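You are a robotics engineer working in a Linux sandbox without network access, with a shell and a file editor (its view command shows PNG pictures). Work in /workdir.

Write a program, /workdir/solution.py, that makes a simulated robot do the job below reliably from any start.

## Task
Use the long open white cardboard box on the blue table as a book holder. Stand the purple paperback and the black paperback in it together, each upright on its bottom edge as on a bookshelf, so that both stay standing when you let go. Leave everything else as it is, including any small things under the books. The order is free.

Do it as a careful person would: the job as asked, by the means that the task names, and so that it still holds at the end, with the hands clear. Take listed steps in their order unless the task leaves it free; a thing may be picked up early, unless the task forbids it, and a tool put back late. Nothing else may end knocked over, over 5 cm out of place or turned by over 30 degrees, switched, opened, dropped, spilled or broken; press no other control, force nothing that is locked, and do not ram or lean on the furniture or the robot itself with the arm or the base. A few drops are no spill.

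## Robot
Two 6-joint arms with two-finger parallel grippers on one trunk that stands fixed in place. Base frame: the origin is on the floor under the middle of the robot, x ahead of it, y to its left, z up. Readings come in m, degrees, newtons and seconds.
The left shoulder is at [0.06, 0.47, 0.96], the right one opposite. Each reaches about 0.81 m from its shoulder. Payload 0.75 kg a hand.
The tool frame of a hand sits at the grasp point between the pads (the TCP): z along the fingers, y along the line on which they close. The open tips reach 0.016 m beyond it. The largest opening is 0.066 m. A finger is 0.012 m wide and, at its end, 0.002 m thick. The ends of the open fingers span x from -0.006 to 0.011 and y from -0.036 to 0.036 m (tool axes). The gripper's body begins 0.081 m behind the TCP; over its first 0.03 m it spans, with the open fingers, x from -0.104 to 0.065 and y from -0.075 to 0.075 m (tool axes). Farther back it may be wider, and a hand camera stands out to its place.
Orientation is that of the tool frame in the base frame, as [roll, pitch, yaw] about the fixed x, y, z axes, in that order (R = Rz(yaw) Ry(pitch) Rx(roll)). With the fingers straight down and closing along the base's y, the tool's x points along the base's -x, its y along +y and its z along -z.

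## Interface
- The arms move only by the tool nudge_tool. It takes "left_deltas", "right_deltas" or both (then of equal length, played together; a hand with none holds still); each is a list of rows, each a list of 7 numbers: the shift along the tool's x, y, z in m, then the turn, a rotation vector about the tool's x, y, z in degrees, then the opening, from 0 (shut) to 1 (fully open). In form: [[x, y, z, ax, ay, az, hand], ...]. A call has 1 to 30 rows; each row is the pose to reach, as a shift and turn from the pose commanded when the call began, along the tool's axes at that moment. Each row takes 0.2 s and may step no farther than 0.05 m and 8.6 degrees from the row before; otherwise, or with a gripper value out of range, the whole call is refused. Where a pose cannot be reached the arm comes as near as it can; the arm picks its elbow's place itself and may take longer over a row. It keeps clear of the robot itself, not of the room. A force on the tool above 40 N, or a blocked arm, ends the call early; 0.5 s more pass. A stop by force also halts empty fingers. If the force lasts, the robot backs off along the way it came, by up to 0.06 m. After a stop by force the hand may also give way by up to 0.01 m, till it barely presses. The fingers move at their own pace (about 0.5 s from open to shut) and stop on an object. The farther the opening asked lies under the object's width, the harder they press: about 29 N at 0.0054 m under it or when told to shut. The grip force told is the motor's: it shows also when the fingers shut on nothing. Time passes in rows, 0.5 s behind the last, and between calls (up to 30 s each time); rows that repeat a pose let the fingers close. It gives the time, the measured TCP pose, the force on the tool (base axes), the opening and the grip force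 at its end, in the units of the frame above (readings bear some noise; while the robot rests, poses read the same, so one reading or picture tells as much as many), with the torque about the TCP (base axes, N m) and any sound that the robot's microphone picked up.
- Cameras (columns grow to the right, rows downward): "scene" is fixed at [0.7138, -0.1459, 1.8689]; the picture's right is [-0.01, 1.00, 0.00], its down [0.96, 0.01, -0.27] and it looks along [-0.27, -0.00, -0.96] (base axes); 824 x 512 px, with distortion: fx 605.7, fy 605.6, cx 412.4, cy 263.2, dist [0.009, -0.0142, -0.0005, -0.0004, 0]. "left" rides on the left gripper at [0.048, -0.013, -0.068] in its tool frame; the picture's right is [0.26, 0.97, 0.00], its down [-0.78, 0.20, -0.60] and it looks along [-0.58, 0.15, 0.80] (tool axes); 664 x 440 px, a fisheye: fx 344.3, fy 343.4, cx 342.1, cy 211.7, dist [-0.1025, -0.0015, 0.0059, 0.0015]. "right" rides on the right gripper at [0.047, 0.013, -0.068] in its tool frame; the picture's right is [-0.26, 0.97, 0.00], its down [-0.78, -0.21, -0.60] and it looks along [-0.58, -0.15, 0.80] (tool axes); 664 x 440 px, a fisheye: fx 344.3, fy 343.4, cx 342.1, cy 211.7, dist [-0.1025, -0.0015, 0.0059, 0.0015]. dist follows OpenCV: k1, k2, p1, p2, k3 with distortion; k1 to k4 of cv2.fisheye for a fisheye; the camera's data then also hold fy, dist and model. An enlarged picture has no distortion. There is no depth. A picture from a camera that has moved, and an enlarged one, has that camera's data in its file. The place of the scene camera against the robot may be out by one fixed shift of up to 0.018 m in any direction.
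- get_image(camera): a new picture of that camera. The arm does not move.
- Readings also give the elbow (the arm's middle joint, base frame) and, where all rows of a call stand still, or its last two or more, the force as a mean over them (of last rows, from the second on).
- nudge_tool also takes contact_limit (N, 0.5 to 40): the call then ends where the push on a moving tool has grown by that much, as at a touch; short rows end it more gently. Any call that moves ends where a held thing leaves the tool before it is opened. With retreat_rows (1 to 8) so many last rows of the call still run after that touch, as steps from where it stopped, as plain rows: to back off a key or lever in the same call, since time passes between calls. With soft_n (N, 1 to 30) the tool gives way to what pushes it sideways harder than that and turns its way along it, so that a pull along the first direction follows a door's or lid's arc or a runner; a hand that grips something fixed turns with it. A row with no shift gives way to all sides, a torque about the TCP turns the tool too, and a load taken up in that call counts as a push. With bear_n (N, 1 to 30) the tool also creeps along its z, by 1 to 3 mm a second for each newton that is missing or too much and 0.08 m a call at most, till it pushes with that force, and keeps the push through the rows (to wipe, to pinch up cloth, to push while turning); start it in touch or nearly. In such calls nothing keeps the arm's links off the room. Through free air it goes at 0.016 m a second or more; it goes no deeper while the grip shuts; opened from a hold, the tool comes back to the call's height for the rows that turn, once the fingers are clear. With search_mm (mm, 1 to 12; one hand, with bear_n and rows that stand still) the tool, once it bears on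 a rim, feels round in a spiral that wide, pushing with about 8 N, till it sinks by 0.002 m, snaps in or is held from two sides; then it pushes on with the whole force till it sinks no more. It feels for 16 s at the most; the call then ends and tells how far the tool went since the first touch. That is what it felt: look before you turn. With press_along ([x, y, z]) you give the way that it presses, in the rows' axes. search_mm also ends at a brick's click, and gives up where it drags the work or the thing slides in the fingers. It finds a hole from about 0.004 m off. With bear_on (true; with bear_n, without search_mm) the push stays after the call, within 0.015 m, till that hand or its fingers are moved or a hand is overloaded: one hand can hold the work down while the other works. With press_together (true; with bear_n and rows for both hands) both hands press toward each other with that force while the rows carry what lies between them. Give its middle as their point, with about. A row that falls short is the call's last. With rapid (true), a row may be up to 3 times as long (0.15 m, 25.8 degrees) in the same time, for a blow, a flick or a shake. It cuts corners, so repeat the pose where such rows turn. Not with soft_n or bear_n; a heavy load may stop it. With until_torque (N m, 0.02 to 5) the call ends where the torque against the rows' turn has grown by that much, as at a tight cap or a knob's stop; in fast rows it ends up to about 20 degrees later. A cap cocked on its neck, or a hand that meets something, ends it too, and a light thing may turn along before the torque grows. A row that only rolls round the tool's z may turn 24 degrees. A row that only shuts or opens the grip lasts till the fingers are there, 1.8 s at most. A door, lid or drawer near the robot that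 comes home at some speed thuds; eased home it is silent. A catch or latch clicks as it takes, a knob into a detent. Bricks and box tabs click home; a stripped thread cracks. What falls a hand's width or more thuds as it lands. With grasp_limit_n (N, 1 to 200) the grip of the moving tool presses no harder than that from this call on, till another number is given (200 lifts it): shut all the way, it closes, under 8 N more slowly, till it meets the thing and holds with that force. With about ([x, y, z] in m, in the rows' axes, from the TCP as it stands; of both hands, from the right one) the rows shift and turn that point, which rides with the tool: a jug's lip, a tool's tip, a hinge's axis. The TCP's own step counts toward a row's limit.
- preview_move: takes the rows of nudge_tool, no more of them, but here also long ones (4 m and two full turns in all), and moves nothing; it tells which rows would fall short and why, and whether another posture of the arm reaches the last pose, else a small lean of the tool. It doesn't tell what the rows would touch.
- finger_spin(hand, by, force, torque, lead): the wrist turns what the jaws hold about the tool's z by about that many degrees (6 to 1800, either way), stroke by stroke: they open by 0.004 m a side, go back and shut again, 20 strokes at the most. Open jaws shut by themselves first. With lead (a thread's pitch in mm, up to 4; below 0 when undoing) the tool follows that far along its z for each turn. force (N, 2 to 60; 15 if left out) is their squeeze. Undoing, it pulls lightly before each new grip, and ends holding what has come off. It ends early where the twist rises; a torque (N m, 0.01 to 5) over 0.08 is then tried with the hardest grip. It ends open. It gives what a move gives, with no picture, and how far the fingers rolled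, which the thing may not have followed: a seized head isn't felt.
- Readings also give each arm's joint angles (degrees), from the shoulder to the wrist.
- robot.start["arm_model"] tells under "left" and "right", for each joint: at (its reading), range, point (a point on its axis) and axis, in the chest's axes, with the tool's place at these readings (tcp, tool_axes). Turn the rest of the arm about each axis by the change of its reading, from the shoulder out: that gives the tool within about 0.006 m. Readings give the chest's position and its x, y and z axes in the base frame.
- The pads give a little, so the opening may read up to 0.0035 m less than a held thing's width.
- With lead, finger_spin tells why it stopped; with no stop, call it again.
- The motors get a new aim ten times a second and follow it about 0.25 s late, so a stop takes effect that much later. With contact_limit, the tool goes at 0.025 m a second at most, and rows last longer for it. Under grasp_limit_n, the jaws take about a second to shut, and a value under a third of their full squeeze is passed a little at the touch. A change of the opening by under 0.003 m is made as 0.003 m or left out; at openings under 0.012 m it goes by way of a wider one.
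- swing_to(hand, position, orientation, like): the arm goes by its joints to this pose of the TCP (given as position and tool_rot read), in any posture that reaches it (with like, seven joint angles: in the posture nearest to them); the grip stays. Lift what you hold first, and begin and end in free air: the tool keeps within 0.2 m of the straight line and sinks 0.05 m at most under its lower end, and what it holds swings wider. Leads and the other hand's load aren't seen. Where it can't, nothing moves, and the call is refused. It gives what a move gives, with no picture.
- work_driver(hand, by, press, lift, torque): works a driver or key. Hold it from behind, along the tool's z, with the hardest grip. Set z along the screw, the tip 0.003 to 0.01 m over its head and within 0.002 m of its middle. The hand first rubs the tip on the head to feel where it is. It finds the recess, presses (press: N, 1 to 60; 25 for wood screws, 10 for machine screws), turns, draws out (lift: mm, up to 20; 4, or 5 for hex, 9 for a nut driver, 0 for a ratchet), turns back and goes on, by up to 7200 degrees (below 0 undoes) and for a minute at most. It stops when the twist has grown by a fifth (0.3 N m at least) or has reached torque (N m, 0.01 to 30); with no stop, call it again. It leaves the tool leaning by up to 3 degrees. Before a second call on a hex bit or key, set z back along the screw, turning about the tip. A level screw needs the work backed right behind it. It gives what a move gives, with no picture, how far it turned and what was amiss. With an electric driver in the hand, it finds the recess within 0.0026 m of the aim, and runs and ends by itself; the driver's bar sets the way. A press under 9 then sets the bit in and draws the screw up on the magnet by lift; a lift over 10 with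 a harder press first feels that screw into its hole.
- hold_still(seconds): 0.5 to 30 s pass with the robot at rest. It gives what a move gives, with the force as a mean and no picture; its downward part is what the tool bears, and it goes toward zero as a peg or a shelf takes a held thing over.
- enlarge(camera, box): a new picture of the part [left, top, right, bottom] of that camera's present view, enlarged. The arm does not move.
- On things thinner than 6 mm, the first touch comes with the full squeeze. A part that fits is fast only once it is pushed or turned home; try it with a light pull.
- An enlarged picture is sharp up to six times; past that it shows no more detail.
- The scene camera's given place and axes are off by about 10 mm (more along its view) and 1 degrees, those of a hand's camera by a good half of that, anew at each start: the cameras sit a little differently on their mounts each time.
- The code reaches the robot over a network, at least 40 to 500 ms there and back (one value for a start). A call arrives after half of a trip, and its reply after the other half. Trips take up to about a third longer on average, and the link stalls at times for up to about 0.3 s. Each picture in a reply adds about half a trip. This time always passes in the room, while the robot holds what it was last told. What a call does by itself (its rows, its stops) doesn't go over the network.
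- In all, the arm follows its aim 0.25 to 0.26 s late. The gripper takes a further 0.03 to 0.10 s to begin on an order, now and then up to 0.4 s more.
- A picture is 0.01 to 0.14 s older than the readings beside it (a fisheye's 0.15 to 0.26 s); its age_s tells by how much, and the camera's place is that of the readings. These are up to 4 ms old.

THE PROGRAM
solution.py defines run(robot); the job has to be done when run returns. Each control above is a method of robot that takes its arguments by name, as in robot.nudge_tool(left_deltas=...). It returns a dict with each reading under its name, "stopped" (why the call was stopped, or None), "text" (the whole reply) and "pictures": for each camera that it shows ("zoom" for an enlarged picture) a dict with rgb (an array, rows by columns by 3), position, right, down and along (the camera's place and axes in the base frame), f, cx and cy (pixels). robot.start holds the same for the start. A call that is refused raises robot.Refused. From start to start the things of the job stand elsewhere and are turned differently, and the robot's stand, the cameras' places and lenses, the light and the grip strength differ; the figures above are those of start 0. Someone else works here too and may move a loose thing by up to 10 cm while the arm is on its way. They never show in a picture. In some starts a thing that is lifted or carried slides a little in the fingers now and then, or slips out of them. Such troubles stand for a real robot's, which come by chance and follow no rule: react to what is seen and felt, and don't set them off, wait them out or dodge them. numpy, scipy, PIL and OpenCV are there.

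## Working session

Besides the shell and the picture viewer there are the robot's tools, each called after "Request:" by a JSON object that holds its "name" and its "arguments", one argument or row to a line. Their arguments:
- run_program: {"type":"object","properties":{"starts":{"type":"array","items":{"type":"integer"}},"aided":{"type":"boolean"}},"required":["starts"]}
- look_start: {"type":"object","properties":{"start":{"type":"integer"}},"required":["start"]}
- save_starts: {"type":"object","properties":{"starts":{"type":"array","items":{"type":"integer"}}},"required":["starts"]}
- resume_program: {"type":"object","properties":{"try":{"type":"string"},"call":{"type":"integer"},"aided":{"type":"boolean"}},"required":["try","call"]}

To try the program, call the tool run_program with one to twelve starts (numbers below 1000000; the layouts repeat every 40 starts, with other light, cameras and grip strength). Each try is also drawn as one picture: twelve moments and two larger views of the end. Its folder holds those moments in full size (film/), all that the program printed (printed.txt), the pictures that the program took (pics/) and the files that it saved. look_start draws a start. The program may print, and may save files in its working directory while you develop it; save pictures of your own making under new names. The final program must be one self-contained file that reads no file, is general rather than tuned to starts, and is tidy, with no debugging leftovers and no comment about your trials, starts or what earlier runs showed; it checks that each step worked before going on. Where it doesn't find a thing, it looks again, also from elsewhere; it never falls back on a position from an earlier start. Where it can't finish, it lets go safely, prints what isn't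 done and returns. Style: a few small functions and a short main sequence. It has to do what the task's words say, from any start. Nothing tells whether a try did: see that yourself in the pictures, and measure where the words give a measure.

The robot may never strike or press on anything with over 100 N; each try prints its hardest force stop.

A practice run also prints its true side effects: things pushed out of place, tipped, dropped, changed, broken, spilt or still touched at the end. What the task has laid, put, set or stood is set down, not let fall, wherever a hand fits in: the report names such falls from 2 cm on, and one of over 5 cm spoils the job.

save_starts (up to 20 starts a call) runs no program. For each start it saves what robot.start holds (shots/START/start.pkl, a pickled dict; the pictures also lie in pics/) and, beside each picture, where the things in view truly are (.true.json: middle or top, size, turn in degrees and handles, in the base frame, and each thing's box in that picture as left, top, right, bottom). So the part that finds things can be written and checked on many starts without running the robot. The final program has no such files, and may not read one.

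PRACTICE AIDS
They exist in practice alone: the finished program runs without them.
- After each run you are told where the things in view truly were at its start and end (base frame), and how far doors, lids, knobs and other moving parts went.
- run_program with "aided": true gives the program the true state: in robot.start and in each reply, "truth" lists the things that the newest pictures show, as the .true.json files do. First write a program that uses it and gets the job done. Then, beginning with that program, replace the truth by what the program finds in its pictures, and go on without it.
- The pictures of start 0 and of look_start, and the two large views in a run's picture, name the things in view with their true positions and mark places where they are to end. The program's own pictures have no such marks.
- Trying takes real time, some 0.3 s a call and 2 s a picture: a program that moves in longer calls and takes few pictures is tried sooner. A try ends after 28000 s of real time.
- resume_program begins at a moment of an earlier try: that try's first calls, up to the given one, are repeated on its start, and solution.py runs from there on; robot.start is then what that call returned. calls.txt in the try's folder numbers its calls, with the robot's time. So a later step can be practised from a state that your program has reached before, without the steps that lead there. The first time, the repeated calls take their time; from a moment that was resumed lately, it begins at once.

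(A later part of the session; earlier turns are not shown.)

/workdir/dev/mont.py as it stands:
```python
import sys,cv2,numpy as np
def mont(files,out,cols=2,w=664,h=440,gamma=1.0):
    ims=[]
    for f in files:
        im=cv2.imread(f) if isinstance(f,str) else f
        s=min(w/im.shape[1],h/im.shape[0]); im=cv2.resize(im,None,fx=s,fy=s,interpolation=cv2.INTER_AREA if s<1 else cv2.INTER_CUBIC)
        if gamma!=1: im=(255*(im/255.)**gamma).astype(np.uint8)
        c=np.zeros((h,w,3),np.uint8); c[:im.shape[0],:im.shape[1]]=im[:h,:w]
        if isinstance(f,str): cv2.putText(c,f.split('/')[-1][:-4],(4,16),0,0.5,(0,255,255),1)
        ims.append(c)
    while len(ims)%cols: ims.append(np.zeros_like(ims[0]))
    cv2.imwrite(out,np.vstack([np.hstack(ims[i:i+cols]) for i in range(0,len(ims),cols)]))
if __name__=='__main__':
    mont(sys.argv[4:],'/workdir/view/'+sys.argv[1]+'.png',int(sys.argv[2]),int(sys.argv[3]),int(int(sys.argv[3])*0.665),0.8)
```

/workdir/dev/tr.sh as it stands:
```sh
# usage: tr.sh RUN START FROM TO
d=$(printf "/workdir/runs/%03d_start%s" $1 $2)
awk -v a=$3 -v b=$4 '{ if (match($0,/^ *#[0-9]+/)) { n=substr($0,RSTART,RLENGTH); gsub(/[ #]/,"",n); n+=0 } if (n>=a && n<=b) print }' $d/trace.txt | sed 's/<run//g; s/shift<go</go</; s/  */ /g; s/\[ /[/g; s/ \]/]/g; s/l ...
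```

Request:
{"name": "run_program", "arguments": {
  "starts": [115,116,83,97,80,81,84,85,86,87,88,89]
}}

```text
start 115: the program ran to its end; ended at 542 s after 384 calls; force stops 0; side effects: none; picture: runs/020_start115/film.png
truly, at the start (base frame, m): paperback middle [0.551, -0.288, 0.799], turned 88.0 degrees; tissue box middle [0.519, -0.074, 0.756], turned -132.0 degrees; paperback middle [0.55, 0.207, 0.799], turned 88.0 degrees; soap box middle [0.55, 0.2, 0.771], turned 180.0 degrees; power bank middle [0.55, 0.2, 0.746], turned -180.0 degrees; wallet middle [0.55, 0.2, 0.729], turned 180.0 degrees; soap box middle [0.55, -0.3, 0.737], turned 180.0 degrees
truly, at the end (base frame, m): paperback middle [0.606, -0.018, 0.812], turned -34.0 degrees; tissue box middle [0.55, -0.046, 0.756], turned -125.0 degrees; paperback middle [0.524, -0.143, 0.85], turned -29.0 degrees
truly, parts that move: back right wheel turns from 0 (shut) to 360 (open) degrees: 0 at the start, 0 to 0 on the way, 0 at the end; back right castor turns from 0 (shut) to 360 (open) degrees: -2.2 at the start, -2.2 to -2.2 on the way, -2.2 at the end; back left wheel turns from 0 (shut) to 360 (open) degrees: -0 at the start, -0 to -0 on the way, -0 at the end; lid inner wheel turns from 0 (shut) to 360 (open) degrees: 0 at the start, 0 to 0 on the way, 0 at the end; back left castor turns from 0 (shut) to 360 (open) degrees: 2.2 at the start, 2.2 to 2.2 on the way, 2.2 at the end; lid inner castor turns from 0 (shut) to 360 (open) degrees: 1.9 at the start, 1.9 to 1.9 on the way, 1.9 at the end
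refused after 155
TROUBLE #180 the right arm stopped: stopped (right hand): the arm was blocked (upper arm on something outside); the commanded pose is now the m call<swing<travel<travel<stand<advance
refused after 206
TROUBLE #220 the box has moved check_box<see<g<measure<steer<lower_in<stand<advance
TROUBLE #249 the book is not to be seen at the box see<g<measure<steer<lower_in<stand<advance
TROUBLE #278 the book is not to be seen at the box see<g<measure<steer<lower_in<stand<advance
TROUBLE #309 the book is not to be seen at the box see<g<measure<steer<lower_in<stand<advance
TROUBLE #340 the book is not to be seen at the box see<g<measure<steer<lower_in<stand<advance
TROUBLE #372 None 
The purple book stands in the box. Not done: the black book does not stand upright in the box.

start 116: the program ran to its end; ended at 296 s after 212 calls; force stops 0; side effects: none; picture: runs/020_start116/film.png
truly, at the start (base frame, m): paperback middle [0.502, -0.239, 0.802], turned 0.0 degrees; tissue box middle [0.466, -0.078, 0.756], turned 55.0 degrees; paperback middle [0.5, 0.257, 0.799], turned 88.0 degrees; soap box middle [0.5, 0.25, 0.771], turned 180.0 degrees; soap box middle [0.5, -0.25, 0.737], turned -180.0 degrees; power bank middle [0.5, 0.25, 0.746], turned -180.0 degrees; wallet middle [0.5, 0.25, 0.729], turned 180.0 degrees
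truly, at the end (base frame, m): paperback middle [0.495, -0.078, 0.812], turned -34.0 degrees; tissue box middle [0.466, -0.078, 0.756], turned 55.0 degrees; paperback middle [0.432, -0.074, 0.812], turned -35.0 degrees
truly, parts that move: back left wheel turns from 0 (shut) to 360 (open) degrees: -0 at the start, -0 to -0 on the way, -0 at the end; back left castor turns from 0 (shut) to 360 (open) degrees: 2.2 at the start, 2.2 to 2.2 on the way, 2.2 at the end; back right wheel turns from 0 (shut) to 360 (open) degrees: 0 at the start, 0 to 0 on the way, 0 at the end; back right castor turns from 0 (shut) to 360 (open) degrees: -2.2 at the start, -2.2 to -2.2 on the way, -2.2 at the end; lid inner wheel turns from 0 (shut) to 360 (open) degrees: 0 at the start, 0 to 0 on the way, 0 at the end; lid inner castor turns from 0 (shut) to 360 (open) degrees: 1.9 at the start, 1.9 to 1.9 on the way, 1.9 at the end
refused after 161
The purple book stands in the box. The black book stands in the box.

start 83: the program ran to its end; ended at 313 s after 208 calls; force stops 0; side effects: none; picture: runs/020_start83/film.png
truly, at the start (base frame, m): paperback middle [0.551, -0.188, 0.799], turned 88.0 degrees; tissue box middle [0.562, 0.077, 0.756], turned -115.0 degrees; paperback middle [0.55, 0.307, 0.799], turned 88.0 degrees; power bank middle [0.55, 0.3, 0.746], turned -180.0 degrees; wallet middle [0.55, 0.3, 0.729], turned 180.0 degrees; back left wheel middle [0.728, 0.249, 0.754], turned to -0.0 degrees (shut 0.0, open 360.0); back left castor middle [0.748, 0.239, 0.754], turned to 2.2 degrees (shut 0.0, open 360.0)
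truly, at the end (base frame, m): paperback middle [0.529, 0.066, 0.812], turned -25.0 degrees; tissue box middle [0.562, 0.077, 0.756], turned -115.0 degrees; paperback middle [0.589, 0.068, 0.812], turned -25.0 degrees
truly, parts that move: back left wheel turns from 0 (shut) to 360 (open) degrees: -0 at the start, -0 to -0 on the way, -0 at the end; back left castor turns from 0 (shut) to 360 (open) degrees: 2.2 at the start, 2.2 to 2.2 on the way, 2.2 at the end; back right wheel turns from 0 (shut) to 360 (open) degrees: 0 at the start, 0 to 0 on the way, 0 at the end; back right castor turns from 0 (shut) to 360 (open) degrees: -2.2 at the start, -2.2 to -2.2 on the way, -2.2 at the end; lid inner wheel turns from 0 (shut) to 360 (open) degrees: 0 at the start, 0 to 0 on the way, 0 at the end; lid inner castor turns from 0 (shut) to 360 (open) degrees: 1.9 at the start, 1.9 to 1.9 on the way, 1.9 at the end
The purple book stands in the box. The black book stands in the box.

start 97: the program ran to its end; ended at 353 s after 202 calls; force stops 0; side effects: none; picture: runs/020_start97/film.png
truly, at the start (base frame, m): paperback middle [0.551, -0.239, 0.802], turned -93.0 degrees; tissue box middle [0.598, -0.079, 0.756], turned -94.0 degrees; paperback middle [0.55, 0.257, 0.799], turned 88.0 degrees
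truly, at the end (base frame, m): paperback middle [0.57, -0.071, 0.812], turned -3.0 degrees; tissue box middle [0.598, -0.079, 0.756], turned -94.0 degrees; paperback middle [0.619, -0.101, 0.812], turned -2.0 degrees
truly, parts that move: back right wheel turns from 0 (shut) to 360 (open) degrees: 0 at the start, 0 to 0 on the way, 0 at the end; back right castor turns from 0 (shut) to 360 (open) degrees: -2.2 at the start, -2.2 to -2.2 on the way, -2.2 at the end; back left wheel turns from 0 (shut) to 360 (open) degrees: -0 at the start, -0 to -0 on the way, -0 at the end; back left castor turns from 0 (shut) to 360 (open) degrees: 2.2 at the start, 2.2 to 2.2 on the way, 2.2 at the end; lid inner wheel turns from 0 (shut) to 360 (open) degrees: 0 at the start, 0 to 0 on the way, 0 at the end; lid inner castor turns from 0 (shut) to 360 (open) degrees: 1.9 at the start, 1.9 to 1.9 on the way, 1.9 at the end; grey lint roller roll turns from 0 (shut) to 360 (open) degrees: -0.7 at the start, -0.7 to -0.7 on the way, -0.7 at the end
refused after 33
The purple book stands in the box. The black book stands in the box.

start 80: the program ran to its end; ended at 267 s after 162 calls; force stops 0; side effects: none; picture: runs/020_start80/film.png
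truly, at the start (base frame, m): paperback middle [0.551, -0.188, 0.799], turned 88.0 degrees; tissue box middle [0.527, 0.01, 0.756], turned 96.0 degrees; paperback middle [0.55, 0.307, 0.799], turned 88.0 degrees; power bank middle [0.55, 0.3, 0.746], turned -180.0 degrees; wallet middle [0.55, 0.3, 0.729], turned 180.0 degrees
truly, at the end (base frame, m): paperback middle [0.505, -0.006, 0.812], turned 5.0 degrees; tissue box middle [0.527, 0.01, 0.756], turned 96.0 degrees; paperback middle [0.554, 0.03, 0.812], turned 6.0 degrees
truly, parts that move: lid inner wheel turns from 0 (shut) to 360 (open) degrees: 0 at the start, 0 to 0 on the way, 0 at the end; lid inner castor turns from 0 (shut) to 360 (open) degrees: 1.9 at the start, 1.9 to 1.9 on the way, 1.9 at the end; back right wheel turns from 0 (shut) to 360 (open) degrees: 0 at the start, 0 to 0 on the way, 0 at the end; back right castor turns from 0 (shut) to 360 (open) degrees: -2.2 at the start, -2.2 to -2.2 on the way, -2.2 at the end; lid outer wheel turns from 0 (shut) to 360 (open) degrees: -0 at the start, -0 to -0 on the way, -0 at the end; back left wheel turns from 0 (shut) to 360 (open) degrees: -0 at the start, -0 to -0 on the way, -0 at the end; back left castor turns from 0 (shut) to 360 (open) degrees: 2.2 at the start, 2.2 to 2.2 on the way, 2.2 at the end
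The purple book stands in the box. The black book stands in the box.

start 81: the program ran to its end; ended at 361 s after 196 calls; force stops 0; side effects: none; picture: runs/020_start81/film.png
truly, at the start (base frame, m): paperback middle [0.601, -0.238, 0.799], turned 88.0 degrees; tissue box middle [0.593, 0.099, 0.756], turned 0.0 degrees; paperback middle [0.6, 0.257, 0.799], turned 88.0 degrees; power bank middle [0.6, 0.25, 0.746], turned -180.0 degrees; wallet middle [0.6, 0.25, 0.729], turned 180.0 degrees
truly, at the end (base frame, m): paperback middle [0.598, 0.077, 0.812], turned 91.0 degrees; tissue box middle [0.593, 0.099, 0.756], turned 0.0 degrees; paperback middle [0.619, 0.127, 0.812], turned 91.0 degrees
truly, parts that move: lid inner wheel turns from 0 (shut) to 360 (open) degrees: 0 at the start, 0 to 0 on the way, 0 at the end; lid inner castor turns from 0 (shut) to 360 (open) degrees: 1.9 at the start, 1.9 to 1.9 on the way, 1.9 at the end; back right wheel turns from 0 (shut) to 360 (open) degrees: 0 at the start, 0 to 0 on the way, 0 at the end; back right castor turns from 0 (shut) to 360 (open) degrees: -2.2 at the start, -2.2 to -2.2 on the way, -2.2 at the end; back left wheel turns from 0 (shut) to 360 (open) degrees: -0 at the start, -0 to -0 on the way, -0 at the end; back left castor turns from 0 (shut) to 360 (open) degrees: 2.2 at the start, 2.2 to 2.2 on the way, 2.2 at the end
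refused after 41
The purple book stands in the box. The black book stands in the box.

start 84: the program ran to its end; ended at 221 s after 160 calls; force stops 0; side effects: none; picture: runs/020_start84/film.png
truly, at the start (base frame, m): paperback middle [0.501, -0.188, 0.799], turned 88.0 degrees; tissue box middle [0.487, 0.042, 0.756], turned 78.0 degrees; paperback middle [0.5, 0.307, 0.799], turned 88.0 degrees; soap box middle [0.5, -0.2, 0.737], turned -180.0 degrees; soap box middle [0.5, 0.3, 0.771], turned -180.0 degrees; power bank middle [0.5, 0.3, 0.746], turned -180.0 degrees; wallet middle [0.5, 0.3, 0.729], turned -180.0 degrees
truly, at the end (base frame, m): paperback middle [0.514, 0.025, 0.812], turned -12.0 degrees; tissue box middle [0.487, 0.042, 0.756], turned 78.0 degrees; paperback middle [0.474, 0.064, 0.812], turned -13.0 degrees
truly, parts that move: back right wheel turns from 0 (shut) to 360 (open) degrees: 0 at the start, 0 to 0 on the way, 0 at the end; back left wheel turns from 0 (shut) to 360 (open) degrees: -0 at the start, -0 to -0 on the way, -0 at the end; back right castor turns from 0 (shut) to 360 (open) degrees: -2.2 at the start, -2.2 to -2.2 on the way, -2.2 at the end; back left castor turns from 0 (shut) to 360 (open) degrees: 2.2 at the start, 2.2 to 2.2 on the way, 2.2 at the end; lid inner wheel turns from 0 (shut) to 360 (open) degrees: 0 at the start, 0 to 0 on the way, 0 at the end; lid inner castor turns from 0 (shut) to 360 (open) degrees: 1.9 at the start, 1.9 to 1.9 on the way, 1.9 at the end
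The purple book stands in the box. The black book stands in the box.

start 85: the program ran to its end; ended at 278 s after 202 calls; force stops 0; side effects: none; picture: runs/020_start85/film.png
truly, at the start (base frame, m): paperback middle [0.501, -0.238, 0.799], turned 88.0 degrees; tissue box middle [0.533, 0.008, 0.756], turned 135.0 degrees; paperback middle [0.5, 0.257, 0.799], turned 88.0 degrees; soap box middle [0.5, -0.25, 0.737], turned -180.0 degrees; soap box middle [0.5, 0.25, 0.771], turned -180.0 degrees; power bank middle [0.5, 0.25, 0.746], turned -180.0 degrees; wallet middle [0.5, 0.25, 0.729], turned -180.0 degrees
truly, at the end (base frame, m): paperback middle [0.526, -0.021, 0.812], turned 44.0 degrees; tissue box middle [0.533, 0.008, 0.756], turned 135.0 degrees; paperback middle [0.582, -0.005, 0.812], turned 42.0 degrees
truly, parts that move: back left wheel turns from 0 (shut) to 360 (open) degrees: -0 at the start, -0 to -0 on the way, -0 at the end; back left castor turns from 0 (shut) to 360 (open) degrees: 2.2 at the start, 2.2 to 2.2 on the way, 2.2 at the end; back right wheel turns from 0 (shut) to 360 (open) degrees: 0 at the start, 0 to 0 on the way, 0 at the end; back right castor turns from 0 (shut) to 360 (open) degrees: -2.2 at the start, -2.2 to -2.2 on the way, -2.2 at the end; lid inner wheel turns from 0 (shut) to 360 (open) degrees: 0 at the start, 0 to 0 on the way, 0 at the end; lid inner castor turns from 0 (shut) to 360 (open) degrees: 1.9 at the start, 1.9 to 1.9 on the way, 1.9 at the end; grey lint roller roll turns from 0 (shut) to 360 (open) degrees: -0.7 at the start, -0.7 to -0.7 on the way, -0.7 at the end
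The purple book stands in the box. The black book stands in the box.

start 86: the program ran to its end; ended at 257 s after 157 calls; force stops 0; side effects: none; picture: runs/020_start86/film.png
truly, at the start (base frame, m): paperback middle [0.551, -0.238, 0.799], turned 88.0 degrees; tissue box middle [0.521, -0.003, 0.756], turned 9.0 degrees; paperback middle [0.55, 0.257, 0.799], turned 88.0 degrees; soap box middle [0.55, 0.25, 0.771], turned 180.0 degrees; power bank middle [0.55, 0.25, 0.746], turned -180.0 degrees; wallet middle [0.55, 0.25, 0.729], turned 180.0 degrees; soap box middle [0.55, -0.25, 0.737], turned 180.0 degrees
truly, at the end (base frame, m): paperback middle [0.514, -0.038, 0.812], turned -79.0 degrees; tissue box middle [0.521, -0.003, 0.756], turned 9.0 degrees; paperback middle [0.538, 0.024, 0.812], turned 101.0 degrees
truly, parts that move: back right wheel turns from 0 (shut) to 360 (open) degrees: 0 at the start, 0 to 0 on the way, 0 at the end; lid inner wheel turns from 0 (shut) to 360 (open) degrees: 0 at the start, 0 to 0 on the way, 0 at the end; back right castor turns from 0 (shut) to 360 (open) degrees: -2.2 at the start, -2.2 to -2.2 on the way, -2.2 at the end; lid inner castor turns from 0 (shut) to 360 (open) degrees: 1.9 at the start, 1.9 to 1.9 on the way, 1.9 at the end; back left wheel turns from 0 (shut) to 360 (open) degrees: -0 at the start, -0 to -0 on the way, -0 at the end; back left castor turns from 0 (shut) to 360 (open) degrees: 2.2 at the start, 2.2 to 2.2 on the way, 2.2 at the end
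The purple book stands in the box. The black book stands in the box.

start 87: the program ran to its end; ended at 266 s after 183 calls; force stops 0; side effects: none; picture: runs/020_start87/film.png
truly, at the start (base frame, m): paperback middle [0.501, -0.288, 0.799], turned 88.0 degrees; tissue box middle [0.516, -0.154, 0.756], turned 178.0 degrees; paperback middle [0.5, 0.207, 0.799], turned 88.0 degrees; soap box middle [0.5, 0.2, 0.771], turned 180.0 degrees; power bank middle [0.5, 0.2, 0.746], turned -180.0 degrees; wallet middle [0.5, 0.2, 0.729], turned 180.0 degrees; soap box middle [0.5, -0.3, 0.737], turned 180.0 degrees; back left wheel middle [0.678, 0.149, 0.754], turned to -0.0 degrees (shut 0.0, open 360.0); back left castor middle [0.698, 0.139, 0.754], turned to 2.2 degrees (shut 0.0, open 360.0)
truly, at the end (base frame, m): paperback middle [0.511, -0.126, 0.812], turned -90.0 degrees; tissue box middle [0.516, -0.154, 0.756], turned 178.0 degrees; paperback middle [0.537, -0.174, 0.812], turned -90.0 degrees
truly, parts that move: back left wheel turns from 0 (shut) to 360 (open) degrees: -0 at the start, -0 to -0 on the way, -0 at the end; back left castor turns from 0 (shut) to 360 (open) degrees: 2.2 at the start, 2.2 to 2.2 on the way, 2.2 at the end; back right wheel turns from 0 (shut) to 360 (open) degrees: 0 at the start, 0 to 0 on the way, 0 at the end; back right castor turns from 0 (shut) to 360 (open) degrees: -2.2 at the start, -2.2 to -2.2 on the way, -2.2 at the end; lid inner wheel turns from 0 (shut) to 360 (open) degrees: 0 at the start, 0 to 0 on the way, 0 at the end; lid inner castor turns from 0 (shut) to 360 (open) degrees: 1.9 at the start, 1.9 to 1.9 on the way, 1.9 at the end; lid outer wheel turns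 from 0 (shut) to 360 (open) degrees: -0 at the start, -0 to -0 on the way, -0 at the end; lid outer castor turns from 0 (shut) to 360 (open) degrees: -2 at the start, -2 to -2 on the way, -2 at the end
The purple book stands in the box. The black book stands in the box.

start 88: the program ran to its end; ended at 281 s after 192 calls; force stops 0; side effects: none; picture: runs/020_start88/film.png
truly, at the start (base frame, m): paperback middle [0.551, -0.288, 0.799], turned 88.0 degrees; tissue box middle [0.569, -0.029, 0.756], turned -51.0 degrees; paperback middle [0.55, 0.207, 0.799], turned 88.0 degrees; soap box middle [0.55, 0.2, 0.771], turned 180.0 degrees; power bank middle [0.55, 0.2, 0.746], turned -180.0 degrees; soap box middle [0.55, -0.3, 0.737], turned 180.0 degrees; wallet middle [0.55, 0.2, 0.729], turned 180.0 degrees
truly, at the end (base frame, m): paperback middle [0.582, -0.015, 0.812], turned 38.0 degrees; tissue box middle [0.569, -0.029, 0.756], turned -51.0 degrees; paperback middle [0.526, -0.029, 0.812], turned 39.0 degrees
truly, parts that move: back left wheel turns from 0 (shut) to 360 (open) degrees: -0 at the start, -0 to -0 on the way, -0 at the end; back left castor turns from 0 (shut) to 360 (open) degrees: 2.2 at the start, 2.2 to 2.2 on the way, 2.2 at the end; back right wheel turns from 0 (shut) to 360 (open) degrees: 0 at the start, 0 to 0 on the way, 0 at the end; lid inner wheel turns from 0 (shut) to 360 (open) degrees: 0 at the start, 0 to 0 on the way, 0 at the end; lid outer wheel turns from 0 (shut) to 360 (open) degrees: -0 at the start, -0 to -0 on the way, -0 at the end; back right castor turns from 0 (shut) to 360 (open) degrees: -2.2 at the start, -2.2 to -2.2 on the way, -2.2 at the end; lid inner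 castor turns from 0 (shut) to 360 (open) degrees: 1.9 at the start, 1.9 to 1.9 on the way, 1.9 at the end
The purple book stands in the box. The black book stands in the box.

start 89: the program ran to its end; ended at 310 s after 192 calls; force stops 0; side effects: none; picture: runs/020_start89/film.png
truly, at the start (base frame, m): paperback middle [0.501, -0.238, 0.799], turned 88.0 degrees; tissue box middle [0.507, -0.061, 0.756], turned 143.0 degrees; paperback middle [0.5, 0.257, 0.799], turned 88.0 degrees; soap box middle [0.5, 0.25, 0.771], turned -180.0 degrees; power bank middle [0.5, 0.25, 0.746], turned -180.0 degrees; wallet middle [0.5, 0.25, 0.729], turned -180.0 degrees
truly, at the end (base frame, m): paperback middle [0.529, -0.045, 0.812], turned 53.0 degrees; tissue box middle [0.507, -0.061, 0.756], turned 143.0 degrees; paperback middle [0.472, -0.065, 0.812], turned 53.0 degrees
truly, parts that move: back left wheel turns from 0 (shut) to 360 (open) degrees: -0 at the start, -0 to -0 on the way, -0 at the end; back left castor turns from 0 (shut) to 360 (open) degrees: 2.2 at the start, 2.2 to 2.2 on the way, 2.2 at the end; back right wheel turns from 0 (shut) to 360 (open) degrees: 0 at the start, 0 to 0 on the way, 0 at the end; back right castor turns from 0 (shut) to 360 (open) degrees: -2.2 at the start, -2.2 to -2.2 on the way, -2.2 at the end; lid inner wheel turns from 0 (shut) to 360 (open) degrees: 0 at the start, 0 to 0 on the way, 0 at the end; lid inner castor turns from 0 (shut) to 360 (open) degrees: 1.9 at the start, 1.9 to 1.9 on the way, 1.9 at the end
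refused after 64
The purple book stands in the box. The black book stands in the box.
```

View /workdir/runs/020_start115/film.png

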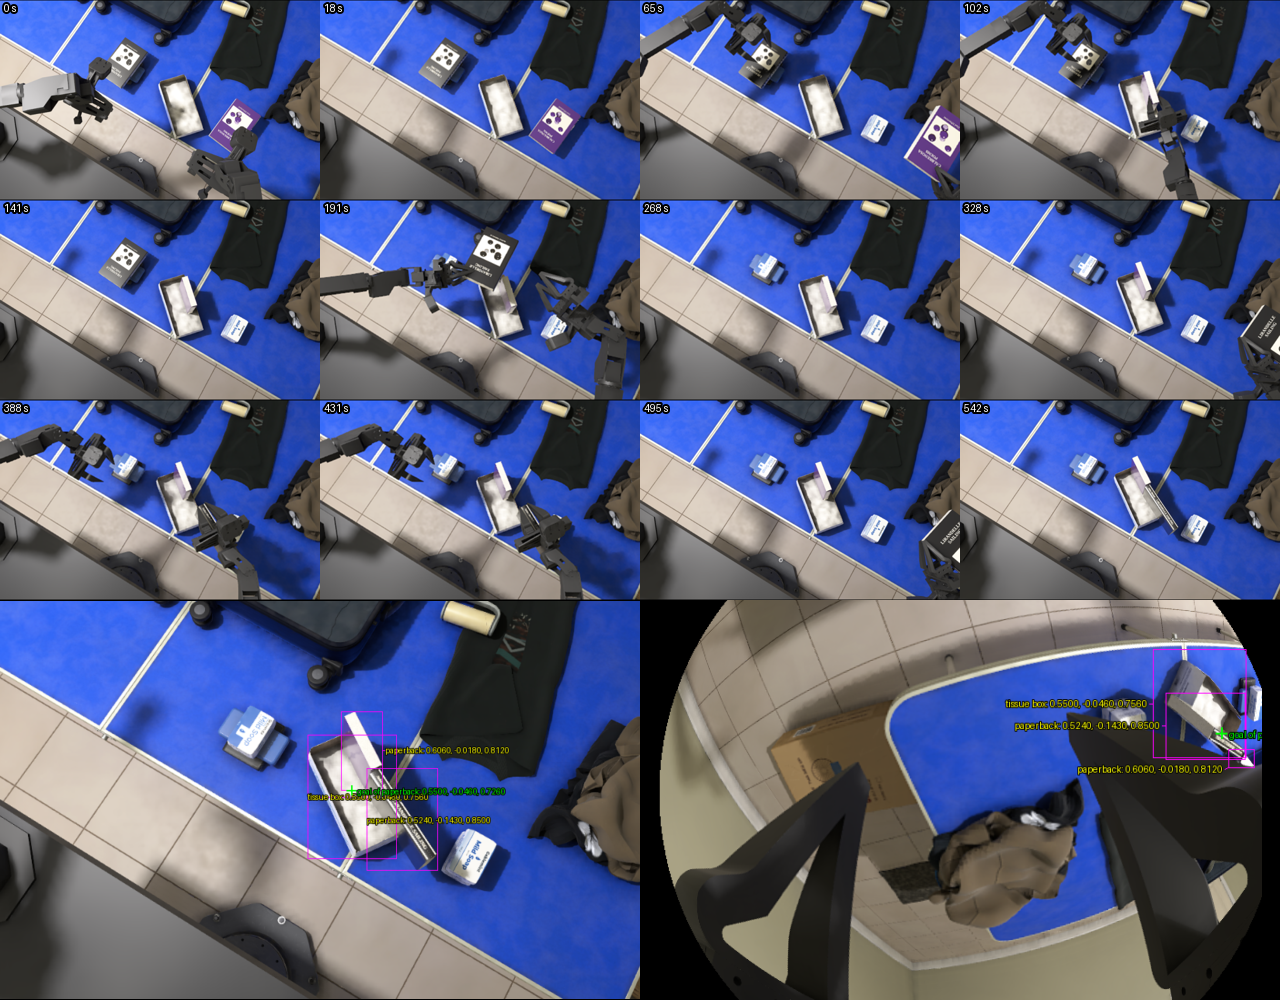

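```bash
cd /workdir/dev; sh tr.sh 20 115 140 252 230; cat ../runs/020_start115/printed.txt | head -30
```

```text
#140 right 
 fit see_close<grasp 0.87 n312 at [0.559 0.045 1.] h5.9 lean [-1.8 -8.9] step [-10. -8. 12.] [0.3 -0.9 1.4]
 #141 t203 r go<grasp<hand_over p[0.5 0.007 0.996] q[35 36 78 -87 -44 -18] F[16 13 -4] w0.0657 
 #142 t204 r go<grasp<hand_over p[0.497 0.004 1.013] q[35 34 78 -88 -45 -18] F[17 13 -4] w0.0657 
#143 right 
 fit see_close<grasp 0.84 n312 at [0.562 0.04 0.998] h5.9 lean [-1.5 -8.6] step [2. -4. -2.] [0.3 -0.2 -0.]
 #144 t205 r go<grasp<hand_over p[0.499 -0.002 1.014] q[34 34 79 -87 -45 -19] F[17 14 -3] w0.0657 
#145 right 
 fit see_close<grasp 0.83 n312 at [0.562 0.041 0.998] h5.7 lean [-1.5 -8.4] step [0. 1. -0.] [0.1 0. -0.2]
 #146 t208 r set_fingers<grasp<hand_over<advance p[0.498 -0.003 1.012] q[34 34 79 -87 -45 -19] F[17 10 -1] w0.0223 
 #147 t211 l set_fingers<let_go<hand_over<advance p[0.478 0.031 1.037] q[40 24 103 -31 -42 -66] F[0 0 -1] w0.0531 
 #148 t213 l go<let_go<hand_over p[0.441 0.098 1.031] q[35 14 120 -33 -50 -67] F[13 -11 -6] w0.0531 
 #149 t214 l set_fingers<let_go<hand_over<advance p[0.441 0.098 1.032] q[35 14 120 -33 -50 -67] F[11 -9 -6] w0.0659 
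 #150 t216 l swing<travel<travel<park p[0.538 0.221 1.006] q[24 10 117 -28 -20 -57] F[0 1 -11] w0.0659 
 #151 t217 l swing<travel<travel<park p[0.561 0.366 1.015] q[13 3 112 -21 10 -48] F[0 2 -9] w0.0659 
 #152 t219 l swing<travel<travel<park p[0.51 0.484 1.031] q[2 -3 108 -13 40 -40] F[0 0 -10] w0.0659 
 #153 t220 l swing<travel<travel<park p[0.414 0.55 1.061] q[-9 -10 103 -7 70 -30] F[0 0 -10] w0.0659 
 #154 t222 l swing<travel<travel<park p[0.303 0.56 1.108] q[-20 -17 99 0 100 -21] F[2 -1 -9] w0.0659 
 #155 t224 r swing<travel<travel<park p[0.607 -0.072 1.084] q[32 28 79 -53 -16 -13] F[18 13 -6] w0.0216 
REFUSED after #155 it found no way there; nothing moved [28. 18. 0. 78. -18. 8. -6.]
 #156 t225 r swing<travel<travel<park p[0.654 -0.219 1.162] q[23 18 79 -41 1 -22] F[16 13 -6] w0.0216 
 #157 t227 r swing<travel<travel<park p[0.652 -0.312 1.159] q[16 13 81 -19 15 -28] F[20 8 0] w0.0216 
 #158 t228 r swing<travel<travel<park p[0.632 -0.363 1.128] q[10 10 83 1 27 -27] F[22 4 1] w0.0216 
 #159 t229 r swing<travel<travel<park p[0.603 -0.382 1.096] q[5 8 86 18 39 -22] F[20 2 1] w0.0216 
 #160 t230 r swing<travel<travel<park p[0.572 -0.38 1.079] q[0 8 88 37 50 -15] F[20 1 0] w0.0216 
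 #161 t231 r swing<travel<travel<park p[0.545 -0.372 1.086] q[-6 8 92 56 61 -6] F[18 0 1] w0.0216 
 #162 t233 r swing<travel<travel<park p[0.524 -0.373 1.118] q[-11 8 96 74 73 7] F[11 -1 2] w0.0216 
 #163 t234 r swing<travel<travel<park p[0.508 -0.391 1.153] q[-16 8 100 90 83 26] F[3 0 4] w0.0216 
 #164 t235 r swing<travel<travel<park p[0.5 -0.415 1.161] q[-19 9 103 99 90 44] F[3 0 3] w0.0216 
 #165 t236 r swing<travel<travel<park p[0.494 -0.43 1.153] q[-21 11 106 103 94 63] F[2 0 3] w0.0216 
 #166 t237 r swing<travel<travel<park p[0.488 -0.436 1.131] q[-22 13 109 102 96 82] F[3 0 4] w0.0216 
 #167 t238 r swing<travel<travel<park p[0.481 -0.433 1.101] q[-23 14 111 98 97 101] F[4 0 4] w0.0216 
 #168 t239 r swing<travel<travel<park p[0.469 -0.425 1.065] q[-23 16 113 92 96 119] F[3 -2 3] w0.0216 
 #169 t240 r swing<travel<travel<park p[0.453 -0.417 1.027] q[-22 17 115 85 95 138] F[3 -2 3] w0.0216 
#170 scene 
#171 scene 
 fit fit_upright<check_standing 0.80 n142 at [0.546 -0.082 0.808] h46.2 lean [0.6 -0.3] step [0. -0. -0.] [1.2 0. 0.]
SURVEY box [0.511 -0.077 0.72] 48 {'black': (array([0.519, 0.185, 0.811]), -9)} {'purple': array([0.02 , -0.03 , 0.088])}
PLAN black right 75 right 75 [-0.015 0.02 1.] 0.54
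 #172 t244 l swing<travel<travel<stand p[0.407 0.469 1.068] q[-6 -4 94 11 89 -45] F[-14 -1 -8] w0.0659 
 #173 t245 l swing<travel<travel<stand p[0.471 0.334 1.018] q[8 10 88 22 77 -69] F[-17 3 -4] w0.0659 
 #174 t246 l swing<travel<travel<stand p[0.481 0.181 0.957] q[23 24 83 33 65 -93] F[-17 8 -1] w0.0659 
#175 scene 
 fit fit_box<__init__ box share 0.82 n215 at [0.511 -0.077 0.72] h47.7 lean [0. 0.] step [0. -0. 0.] [0. -0. -0.]
#176 left 
 fit fit_box<__init__ box share 0.59 n214 at [0.532 -0.071 0.706] h46.6 lean [4.2 -2.4] step [18. -11. -14.] [-2.4 -4.2 -1.2]
 #177 t250 r swing<travel<travel<stand p[0.302 -0.397 1.] q[-17 16 119 51 115 121] F[13 -4 -8] w0.0216 
 #178 t252 r swing<travel<travel<stand p[0.21 -0.447 0.975] q[-12 9 125 17 116 106] F[14 -4 -6] w0.0216 
 #179 t253 r swing<travel<travel<stand p[0.158 -0.519 0.991] q[-6 -2 131 -12 116 97] F[23 13 -2] w0.0223 ['the right upper arm leant on something, up to 28 N']
 #180 t255 r swing<travel<travel<stand p[0.152 -0.542 1.004] q[-3 -8 133 -22 115 97] F[-5 -1 -2] w0.0221 stopped (right hand): the arm was blocked (upper arm on something outside); the commanded pose is now the measured one ['the 
Trouble: the right arm stopped: stopped (right hand): the arm was blocked (upper arm on something outside); the commanded pose is now the measured one.
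TROUBLE #180 the right arm stopped: stopped (right hand): the arm was blocked (upper arm on something outside); the commanded pose is now the measured one
#181 scene 
 #182 t256 r set_fingers<draw_back<_d p[0.152 -0.542 1.004] q[-3 -8 133 -21 115 97] F[-4 -2 -3] w0.0221 ['stops so far: 1']
 #183 t258 l set_fingers<let_go<draw_back<_d p[0.482 0.179 0.958] q[23 24 82 34 65 -93] F[-4 2 -1] w0.0659 ['stops so far: 1']
 #184 t261 l go<let_go<draw_back p[0.483 0.22 1.01] q[18 20 78 32 76 -92] F[-2 -1 -10] w0.0659 ['stops so far: 1']
 #185 t262 l set_fingers<let_go<draw_back<_d p[0.484 0.22 1.012] q[18 20 78 32 76 -92] F[-2 -1 -10] w0.0659 ['stops so far: 1']
 #186 t263 l go<draw_back<_d p[0.483 0.221 1.082] q[18 19 66 31 87 -85] F[-5 0 -10] w0.0659 ['stops so far: 1']
 #187 t265 r go<draw_back<_d p[0.151 -0.541 1.051] q[-4 -12 128 -24 125 92] F[0 2 -12] w0.0220 ['right hand out of reach, approached as far as the arm can: row 3 (row 3: joint 5 at its end (1 is at the shoulder); short by 0.007 m 
 #188 t266 l swing<travel<travel<park p[0.44 0.422 1.098] q[-1 2 81 16 94 -53] F[17 -1 7] w0.0659 ['stops so far: 1']
 #189 t267 l swing<travel<travel<park p[0.306 0.56 1.114] q[-20 -17 98 0 100 -21] F[13 4 7] w0.0659 ['stops so far: 1']
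 #190 t268 r swing<travel<travel<park p[0.182 -0.478 1.007] q[-8 -5 126 3 118 104] F[-11 3 -4] w0.0220 ['stops so far: 1']
 #191 t270 r swing<travel<travel<park p[0.246 -0.416 0.992] q[-13 2 122 30 110 115] F[-12 2 -2] w0.0220 ['stops so far: 1']
 #192 t271 r swing<travel<travel<park p[0.341 -0.387 1.002] q[-17 10 119 57 103 127] F[-12 4 -2] w0.0220 ['stops so far: 1']
 #193 t273 r swing<travel<travel<park p[0.448 -0.413 1.023] q[-22 17 116 84 95 138] F[-14 5 0] w0.0220 ['stops so far: 1']
#194 scene 
#195 scene 
 fit fit_upright<check_standing 0.79 n142 at [0.546 -0.082 0.808] h46.2 lean [0.6 -0.3] step [0. -0. -0.] [1.2 0. 0.]
SURVEY box [0.511 -0.077 0.72] 48 {'black': (array([0.519, 0.185, 0.811]), -9)} {'purple': array([0.02 , -0.03 , 0.088])}
PLAN black right 75 right 75 [-0.015 0.02 1.] 0.54
 #196 t277 l swing<travel<travel<stand p[0.407 0.469 1.069] q[-6 -4 94 11 89 -45] F[-15 -1 -7] w0.0659 ['stops so far: 1']
 #197 t278 l swing<travel<travel<stand p[0.471 0.334 1.018] q[9 10 88 22 77 -69] F[-17 4 -5] w0.0659 ['stops so far: 1']
 #198 t279 l swing<travel<travel<stand p[0.481 0.181 0.957] q[23 24 83 34 65 -94] F[-16 7 -1] w0.0659 ['stops so far: 1']
#199 scene 
 fit fit_box<__init__ box share 0.83 n215 at [0.511 -0.077 0.72] h47.7 lean [0. 0.] step [0. -0. 0.] [0. -0. -0.]
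#200 left 
 fit fit_box<__init__ box share 0.58 n214 at [0.531 -0.07 0.706] h46.7 lean [4.4 -2.1] step [19. -10. -14.] [-2.2 -4.4 -1.1]
 #201 t283 r swing<travel<travel<stand p[0.534 -0.401 1.208] q[-13 -1 97 87 61 133] F[-1 -2 -11] w0.0220 ['stops so far: 1']
 #202 t285 r swing<travel<travel<stand p[0.441 -0.388 1.406] q[-4 -23 87 60 38 127] F[0 -2 -11] w0.0220 ['stops so far: 1']
 #203 t286 r swing<travel<travel<stand p[0.408 -0.417 1.392] q[0 -30 89 25 38 124] F[9 -2 10] w0.0220 ['stops so far: 1']
 #204 t288 r swing<travel<travel<stand p[0.406 -0.466 1.341] q[4 -34 96 -9 39 121] F[9 -2 10] w0.0221 ['stops so far: 1']
 #205 t289 r swing<travel<travel<stand p[0.415 -0.495 1.302] q[9 -34 106 -43 37 117] F[9 2 9] w0.0221 ['stops so far: 1']
 #206 t291 r swing<travel<travel<stand p[0.44 -0.412 1.268] q[19 -32 118 -78 21 111] F[-1 1 4] w0.0221 ['stops so far: 1']
REFUSED after #206 it found no way there; nothing moved [35. -26. 0. 128. -102. -13. 99.]
 #207 t292 r swing<travel<travel<stand p[0.43 -0.302 1.201] q[27 -28 124 -85 5 103] F[1 2 1] w0.0221 ['stops so far: 1']
 #208 t293 r swing<travel<travel<stand p[0.37 -0.206 1.139] q[34 -26 128 -103 -12 100] F[2 1 1] w0.0220 ['stops so far: 1']
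 #209 t295 r go<stand<advance p[0.393 -0.175 1.094] q[37 -15 128 -57 -12 53] F[-3 -4 -1] w0.0220 ['stops so far: 1']
#210 left 
#211 scene 
 fit fit_upright<see 0.44 n225 at [0.418 -0.105 0.997] h45.3 lean [-5.1 2.5] step [29. 34. -30.] [2.3 -1.9 -4.4]
 fit both<see 0.50 n250 at [0.365 -0.171 1.07] h40.7 lean [4.1 -5.2] step [-43. -51. -24.] [6.9 5.6 5.2]
 fit fit_upright<both 0.12 n223 at [0.342 -0.163 1.071] h40.8 lean [4.2 -4.4] step [0. -12. -21.] [-0.1 -0.8 0.1]
 fit both<see 0.31 n249 at [0.38 -0.109 0.986] h45.6 lean [-6.6 2.5] step [12. -28. -25.] [-0.3 -0. -1.5]
 fit fit_upright<both 0.27 n256 at [0.404 -0.097 0.983] h47.0 lean [-7.2 2.3] step [1. 26. 9.] [-1.4 0. -0.5]
SEEN #211 at [-168. 44. 350.] lean [4.1 -5.2] 
 #212 t300 r go<steer<lower_in p[0.443 -0.146 1.05] q[33 0 118 -75 -20 62] F[-12 -6 -4] w0.0220 ['stops so far: 1']
 #213 t301 r go<steer<lower_in p[0.447 -0.145 1.057] q[33 0 117 -76 -20 63] F[-12 -8 -4] w0.0220 ['stops so far: 1']
#214 left 
#215 scene 
 fit fit_upright<see 0.15 n225 at [0.415 -0.155 1.041] h48.6 lean [1.1 -0.1] step [-9. -9. 3.] [-0.7 -0.1 1.1]
 fit both<see 0.52 n249 at [0.418 -0.152 1.044] h47.3 lean [-0.6 0.1] step [-12. -4. 2.] [0.6 -0.4 -0.6]
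 fit fit_upright<both 0.14 n225 at [0.413 -0.157 1.044] h47.5 lean [-0.5 0.1] step [-0. -7. -0.] [-0.2 0. 0.1]
 fit both<see 0.54 n249 at [0.417 -0.158 1.043] h47.0 lean [-0.4 -0.2] step [-2. -0. 3.] [1.6 0.1 -1.5]
 fit fit_upright<both 0.13 n218 at [0.413 -0.157 1.044] h47.4 lean [-0.4 -0.] step [-1. -2. -4.] [-0.4 -0.1 0.]
SEEN #215 at [-123. 15. 323.] lean [-0.4 -0.2] 
 #216 t306 r go<steer<lower_in p[0.518 -0.063 0.94] q[37 28 100 -44 -22 30] F[-12 -11 2] w0.0220 ['stops so far: 1']
 #217 t307 r go<steer<lower_in p[0.517 -0.059 0.942] q[37 29 99 -44 -23 30] F[-8 -8 3] w0.0220 ['stops so far: 1']
 #218 t308 r go<steer<lower_in p[0.517 -0.059 0.944] q[37 29 99 -43 -24 29] F[5 4 2] w0.0220 ['stops so far: 1']
#219 left 
#220 scene 
 fit fit_box<check_box box share 0.21 n202 at [0.532 -0.07 0.707] h47.0 lean [4.1 -2.1] step [1. -1. 1.] [0.1 0.2 0.3]
Trouble: the box has moved.
TROUBLE #220 the box has moved
#221 scene 
 #222 t310 r set_fingers<draw_back<_d p[0.517 -0.059 0.943] q[37 29 100 -43 -24 29] F[3 2 2] w0.0220 ['stops so far: 1']
 #223 t313 l set_fingers<let_go<draw_back<_d p[0.484 0.178 0.957] q[23 24 82 34 64 -94] F[-3 1 2] w0.0659 ['stops so far: 1']
 #224 t315 l go<let_go<draw_back p[0.484 0.219 1.004] q[18 20 79 33 75 -93] F[-2 -1 -10] w0.0659 ['stops so far: 1']
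 #225 t316 l set_fingers<let_go<draw_back<_d p[0.484 0.219 1.005] q[18 20 79 33 75 -93] F[0 -2 -9] w0.0659 ['stops so far: 1']
 #226 t317 l go<draw_back<_d p[0.484 0.22 1.081] q[18 20 65 32 87 -85] F[-3 0 -10] w0.0659 ['stops so far: 1']
 #227 t319 r go<draw_back<_d p[0.515 -0.058 1.052] q[37 18 91 -101 -17 90] F[0 1 -9] w0.0220 ['stops so far: 1']
 #228 t321 l swing<travel<travel<park p[0.441 0.421 1.098] q[-1 3 81 16 94 -53] F[19 -1 6] w0.0659 ['stops so far: 1']
 #229 t322 l swing<travel<travel<park p[0.306 0.56 1.114] q[-20 -17 97 0 100 -21] F[13 5 7] w0.0659 ['stops so far: 1']
 #230 t324 r swing<travel<travel<park p[0.525 -0.1 1.051] q[30 17 94 -96 -27 58] F[17 12 -3] w0.0220 ['stops so far: 1']
 #231 t325 r swing<travel<travel<park p[0.537 -0.161 1.066] q[20 14 98 -90 -38 26] F[18 8 -3] w0.0220 ['stops so far: 1']
 #232 t326 r swing<travel<travel<park p[0.551 -0.294 1.017] q[0 18 104 -88 -59 -8] F[3 1 4] w0.0220 ['stops so far: 1']
 #233 t327 r swing<travel<travel<park p[0.51 -0.35 1.024] q[-10 18 109 -89 -78 -41] F[16 -2 -5] w0.0220 ['stops so far: 1']
#234 scene 
#235 scene 
 fit fit_upright<check_standing 0.77 n142 at [0.584 -0.038 0.808] h50.4 lean [0.6 -0.3] step [0. 37. -1.] [0.2 0.1 0.]
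SURVEY box [0.526 -0.064 0.72] 51 {'black': (array([0.519, 0.185, 0.811]), -9)} {'purple': array([0.02 , -0.03 , 0.088])}
PLAN black right 75 right 75 [-0.015 0.02 1.] 0.36
 #236 t332 l swing<travel<travel<stand p[0.431 0.402 1.038] q[2 -1 97 16 78 -53] F[-14 1 -6] w0.0659 ['stops so far: 1']
 #237 t333 l swing<travel<travel<stand p[0.453 0.189 0.958] q[25 15 96 33 55 -85] F[-14 7 -1] w0.0659 ['stops so far: 1']
#238 scene 
 fit fit_box<__init__ box share 0.80 n214 at [0.526 -0.064 0.72] h50.9 lean [-0. -0.] step [-0. -0. -0.] [-0. 0. -0.]
#239 left 
 fit fit_box<__init__ box share 0.63 n215 at [0.542 -0.07 0.703] h48.6 lean [3.4 -1.7] step [5. -17. -16.] [-1.7 -3.4 -2.4]
 #240 t337 r swing<travel<travel<stand p[0.492 -0.289 1.03] q[0 10 113 -90 -65 -8] F[16 -1 -6] w0.0220 ['stops so far: 1']
 #241 t338 r swing<travel<travel<stand p[0.47 -0.248 1.065] q[9 0 117 -92 -50 24] F[16 1 -4] w0.0220 ['stops so far: 1']
 #242 t339 r swing<travel<travel<stand p[0.439 -0.221 1.104] q[19 -10 120 -94 -35 58] F[14 2 -2] w0.0220 ['stops so far: 1']
 #243 t341 r swing<travel<travel<stand p[0.395 -0.197 1.125] q[30 -19 124 -97 -20 91] F[13 6 0] w0.0218 ['stops so far: 1']
 #244 t342 r go<stand<advance p[0.409 -0.172 1.104] q[33 -13 124 -70 -18 64] F[-10 -10 -5] w0.0218 ['stops so far: 1']
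#245 left 
#246 scene 
 fit fit_upright<see 0.17 n222 at [0.346 -0.175 1.083] h43.9 lean [5.8 -0.9] step [7. -20. -26.] [-0.9 -4.7 0.9]
 fit both<see 0.55 n243 at [0.371 -0.165 1.08] h41.3 lean [7.4 -4.9] step [11. 5. -16.] [1.4 -0.9 2.8]
 fit fit_upright<both 0.07 n228 at [0.36 -0.156 1.08] h42.3 lean [7.5 -4.5] step [1. -2. -14.] [-1.1 -0.3 -0.1]
 fit both<see 0.52 n243 at [0.37 -0.162 1.081] h41.7 lean [6.7 -3.3] step [5. 26. 7.] [2.2 2.2 1.]
 fit fit_upright<both 0.08 n231 at [0.362 -0.16 1.08] h41.8 lean [6.4 -1.8] step [-0. -5. -7.] [-0.1 -1.5 -0.3]
SEEN #246 at [-176. 57. 360.] lean [7.4 -4.9] 
 #247 t347 r go<steer<lower_in p[0.478 -0.136 1.054] q[29 6 107 -94 -28 78] F[-14 -5 -4] w0.0220 ['stops so far: 1']
#248 left 
#249 scene 
 fit fit_upright<see 0.21 n216 at [0.437 -0.114 1.03] h49.7 lean [0.5 -5.] step [1. 18. -17.] [1. 4.8 0.5]
 fit both<see 0.51 n246 at [0.438 -0.142 1.049] h50.8 lean [-0.5 0.6] step [-17. -3. 2.] [-0.1 -0.8 -0.5]
 fit fit_upright<both 0.11 n216 at [0.442 -0.129 1.049] h51.0 lean [-0.9 0.9] step [-1. 13. -5.] [-0.2 -0.3 -0.4]
 fit both<see 0.46 n244 at [0.438 -0.129 1.05] h52.2 lean [0.9 -2.1] step [-21. -10. 9.] [-2.5 -2.9 0.2]
 fit fit_upright<both 0.30 n207 at [0.431 -0.094 1.052] h53.1 lean [0.9 -1.8] step [-1. 23. -27.] [-0.8 -0.3 -0.]
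Trouble: the book is not to be seen at the box.
TROUBLE #249 the book is not to be seen at the box
#250 scene 
 #251 t352 r set_fingers<draw_back<_d p[0.479 -0.135 1.056] q[29 7 107 -94 -28 78] F[-8 -3 0] w0.0220 ['stops so far: 1']
 #252 t354 l set_fingers<let_go<draw_back<_d p[0.454 0.186 0.958] q[25 15 95 33 54 -85] F[-3 2 1] w0.0659 ['stops so far: 1']
refused after 155
TROUBLE #180 the right arm stopped: stopped (right hand): the arm was blocked (upper arm on something outside); the commanded pose is now the m call<swing<travel<travel<stand<advance
refused after 206
TROUBLE #220 the box has moved check_box<see<g<measure<steer<lower_in<stand<advance
TROUBLE #249 the book is not to be seen at the box see<g<measure<steer<lower_in<stand<advance
TROUBLE #278 the book is not to be seen at the box see<g<measure<steer<lower_in<stand<advance
TROUBLE #309 the book is not to be seen at the box see<g<measure<steer<lower_in<stand<advance
TROUBLE #340 the book is not to be seen at the box see<g<measure<steer<lower_in<stand<advance
TROUBLE #372 None 
The purple book stands in the box. Not done: the black book does not stand upright in the box.
```

```bash
cd /workdir/dev; cat show.py | head -40; python3 show.py 3 640 20.115:210,211,214,215,245,246
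```

```text
import sys,glob,pickle
from lib import *
from mont import mont
def load(run):
    n,s=run.split('.');d='/workdir/runs/%03d_start%s'%(int(n),s);L=pickle.load(open(d+'/log.pkl','rb'))
    for e in L:
        if e['jpg'] is not None: rgb=cv2.imdecode(e['jpg'],1)
        v=View(dict(e['data'],rgb=rgb));v.camera=e['camera'];v.hidden=np.unpackbits(e['hidden'])[:rgb.shape[0]*rgb.shape[1]].reshape(rgb.shape[:2]);e['view']=v
    return L
def overlay(im,v,shape,p,col,r=1):
    off,dist,sl,seen=match(v,shape,p[None]);paired=dist<7;seen=seen>0;px=v.pixels(place(p,shape[0]))
    for q,ok in zip(px[seen[0]],(paired[0]&(np.abs(off[0])<3))[seen[0]]):
        cv2.circle(im,tuple(np.int32(q*16)),int(16*r*1.5),col if ok else (0,0,255),-1,cv2.LINE_AA,4)
def picture(v):
    im=(255*(v.rgb[...,::-1]/255.)**0.8).astype(np.uint8).copy()
    cs,_=cv2.findContours(v.hidden,cv2.RETR_LIST,cv2.CHAIN_APPROX_SIMPLE);cv2.drawContours(im,cs,-1,(255,255,0),1)
    return im
if __name__=='__main__':
    ims={}
    for spec in sys.argv[3:]:
        run,*sel=spec.split(':');L=load(run);sel=[int(x) for x in sel[0].split(',')] if sel else None
        for e in L:
            c=e['data'].get('call',0)
            if sel and c not in sel: continue
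            if (run,c) not in ims:
                ims[run,c]=picture(e['view']);cv2.putText(ims[run,c],'%s #%d %.2f'%(run,c,e['share']),(5,22),0,0.8,(0,255,255),2)
            overlay(ims[run,c],e['view'],e['shape'],e['pose'],(0,255,0) if e['kind']=='book' else (0,220,255))
    w=int(sys.argv[2]);mont(list(ims.values()),'/workdir/view/a.png',int(sys.argv[1]),w,int(w*0.665))
```

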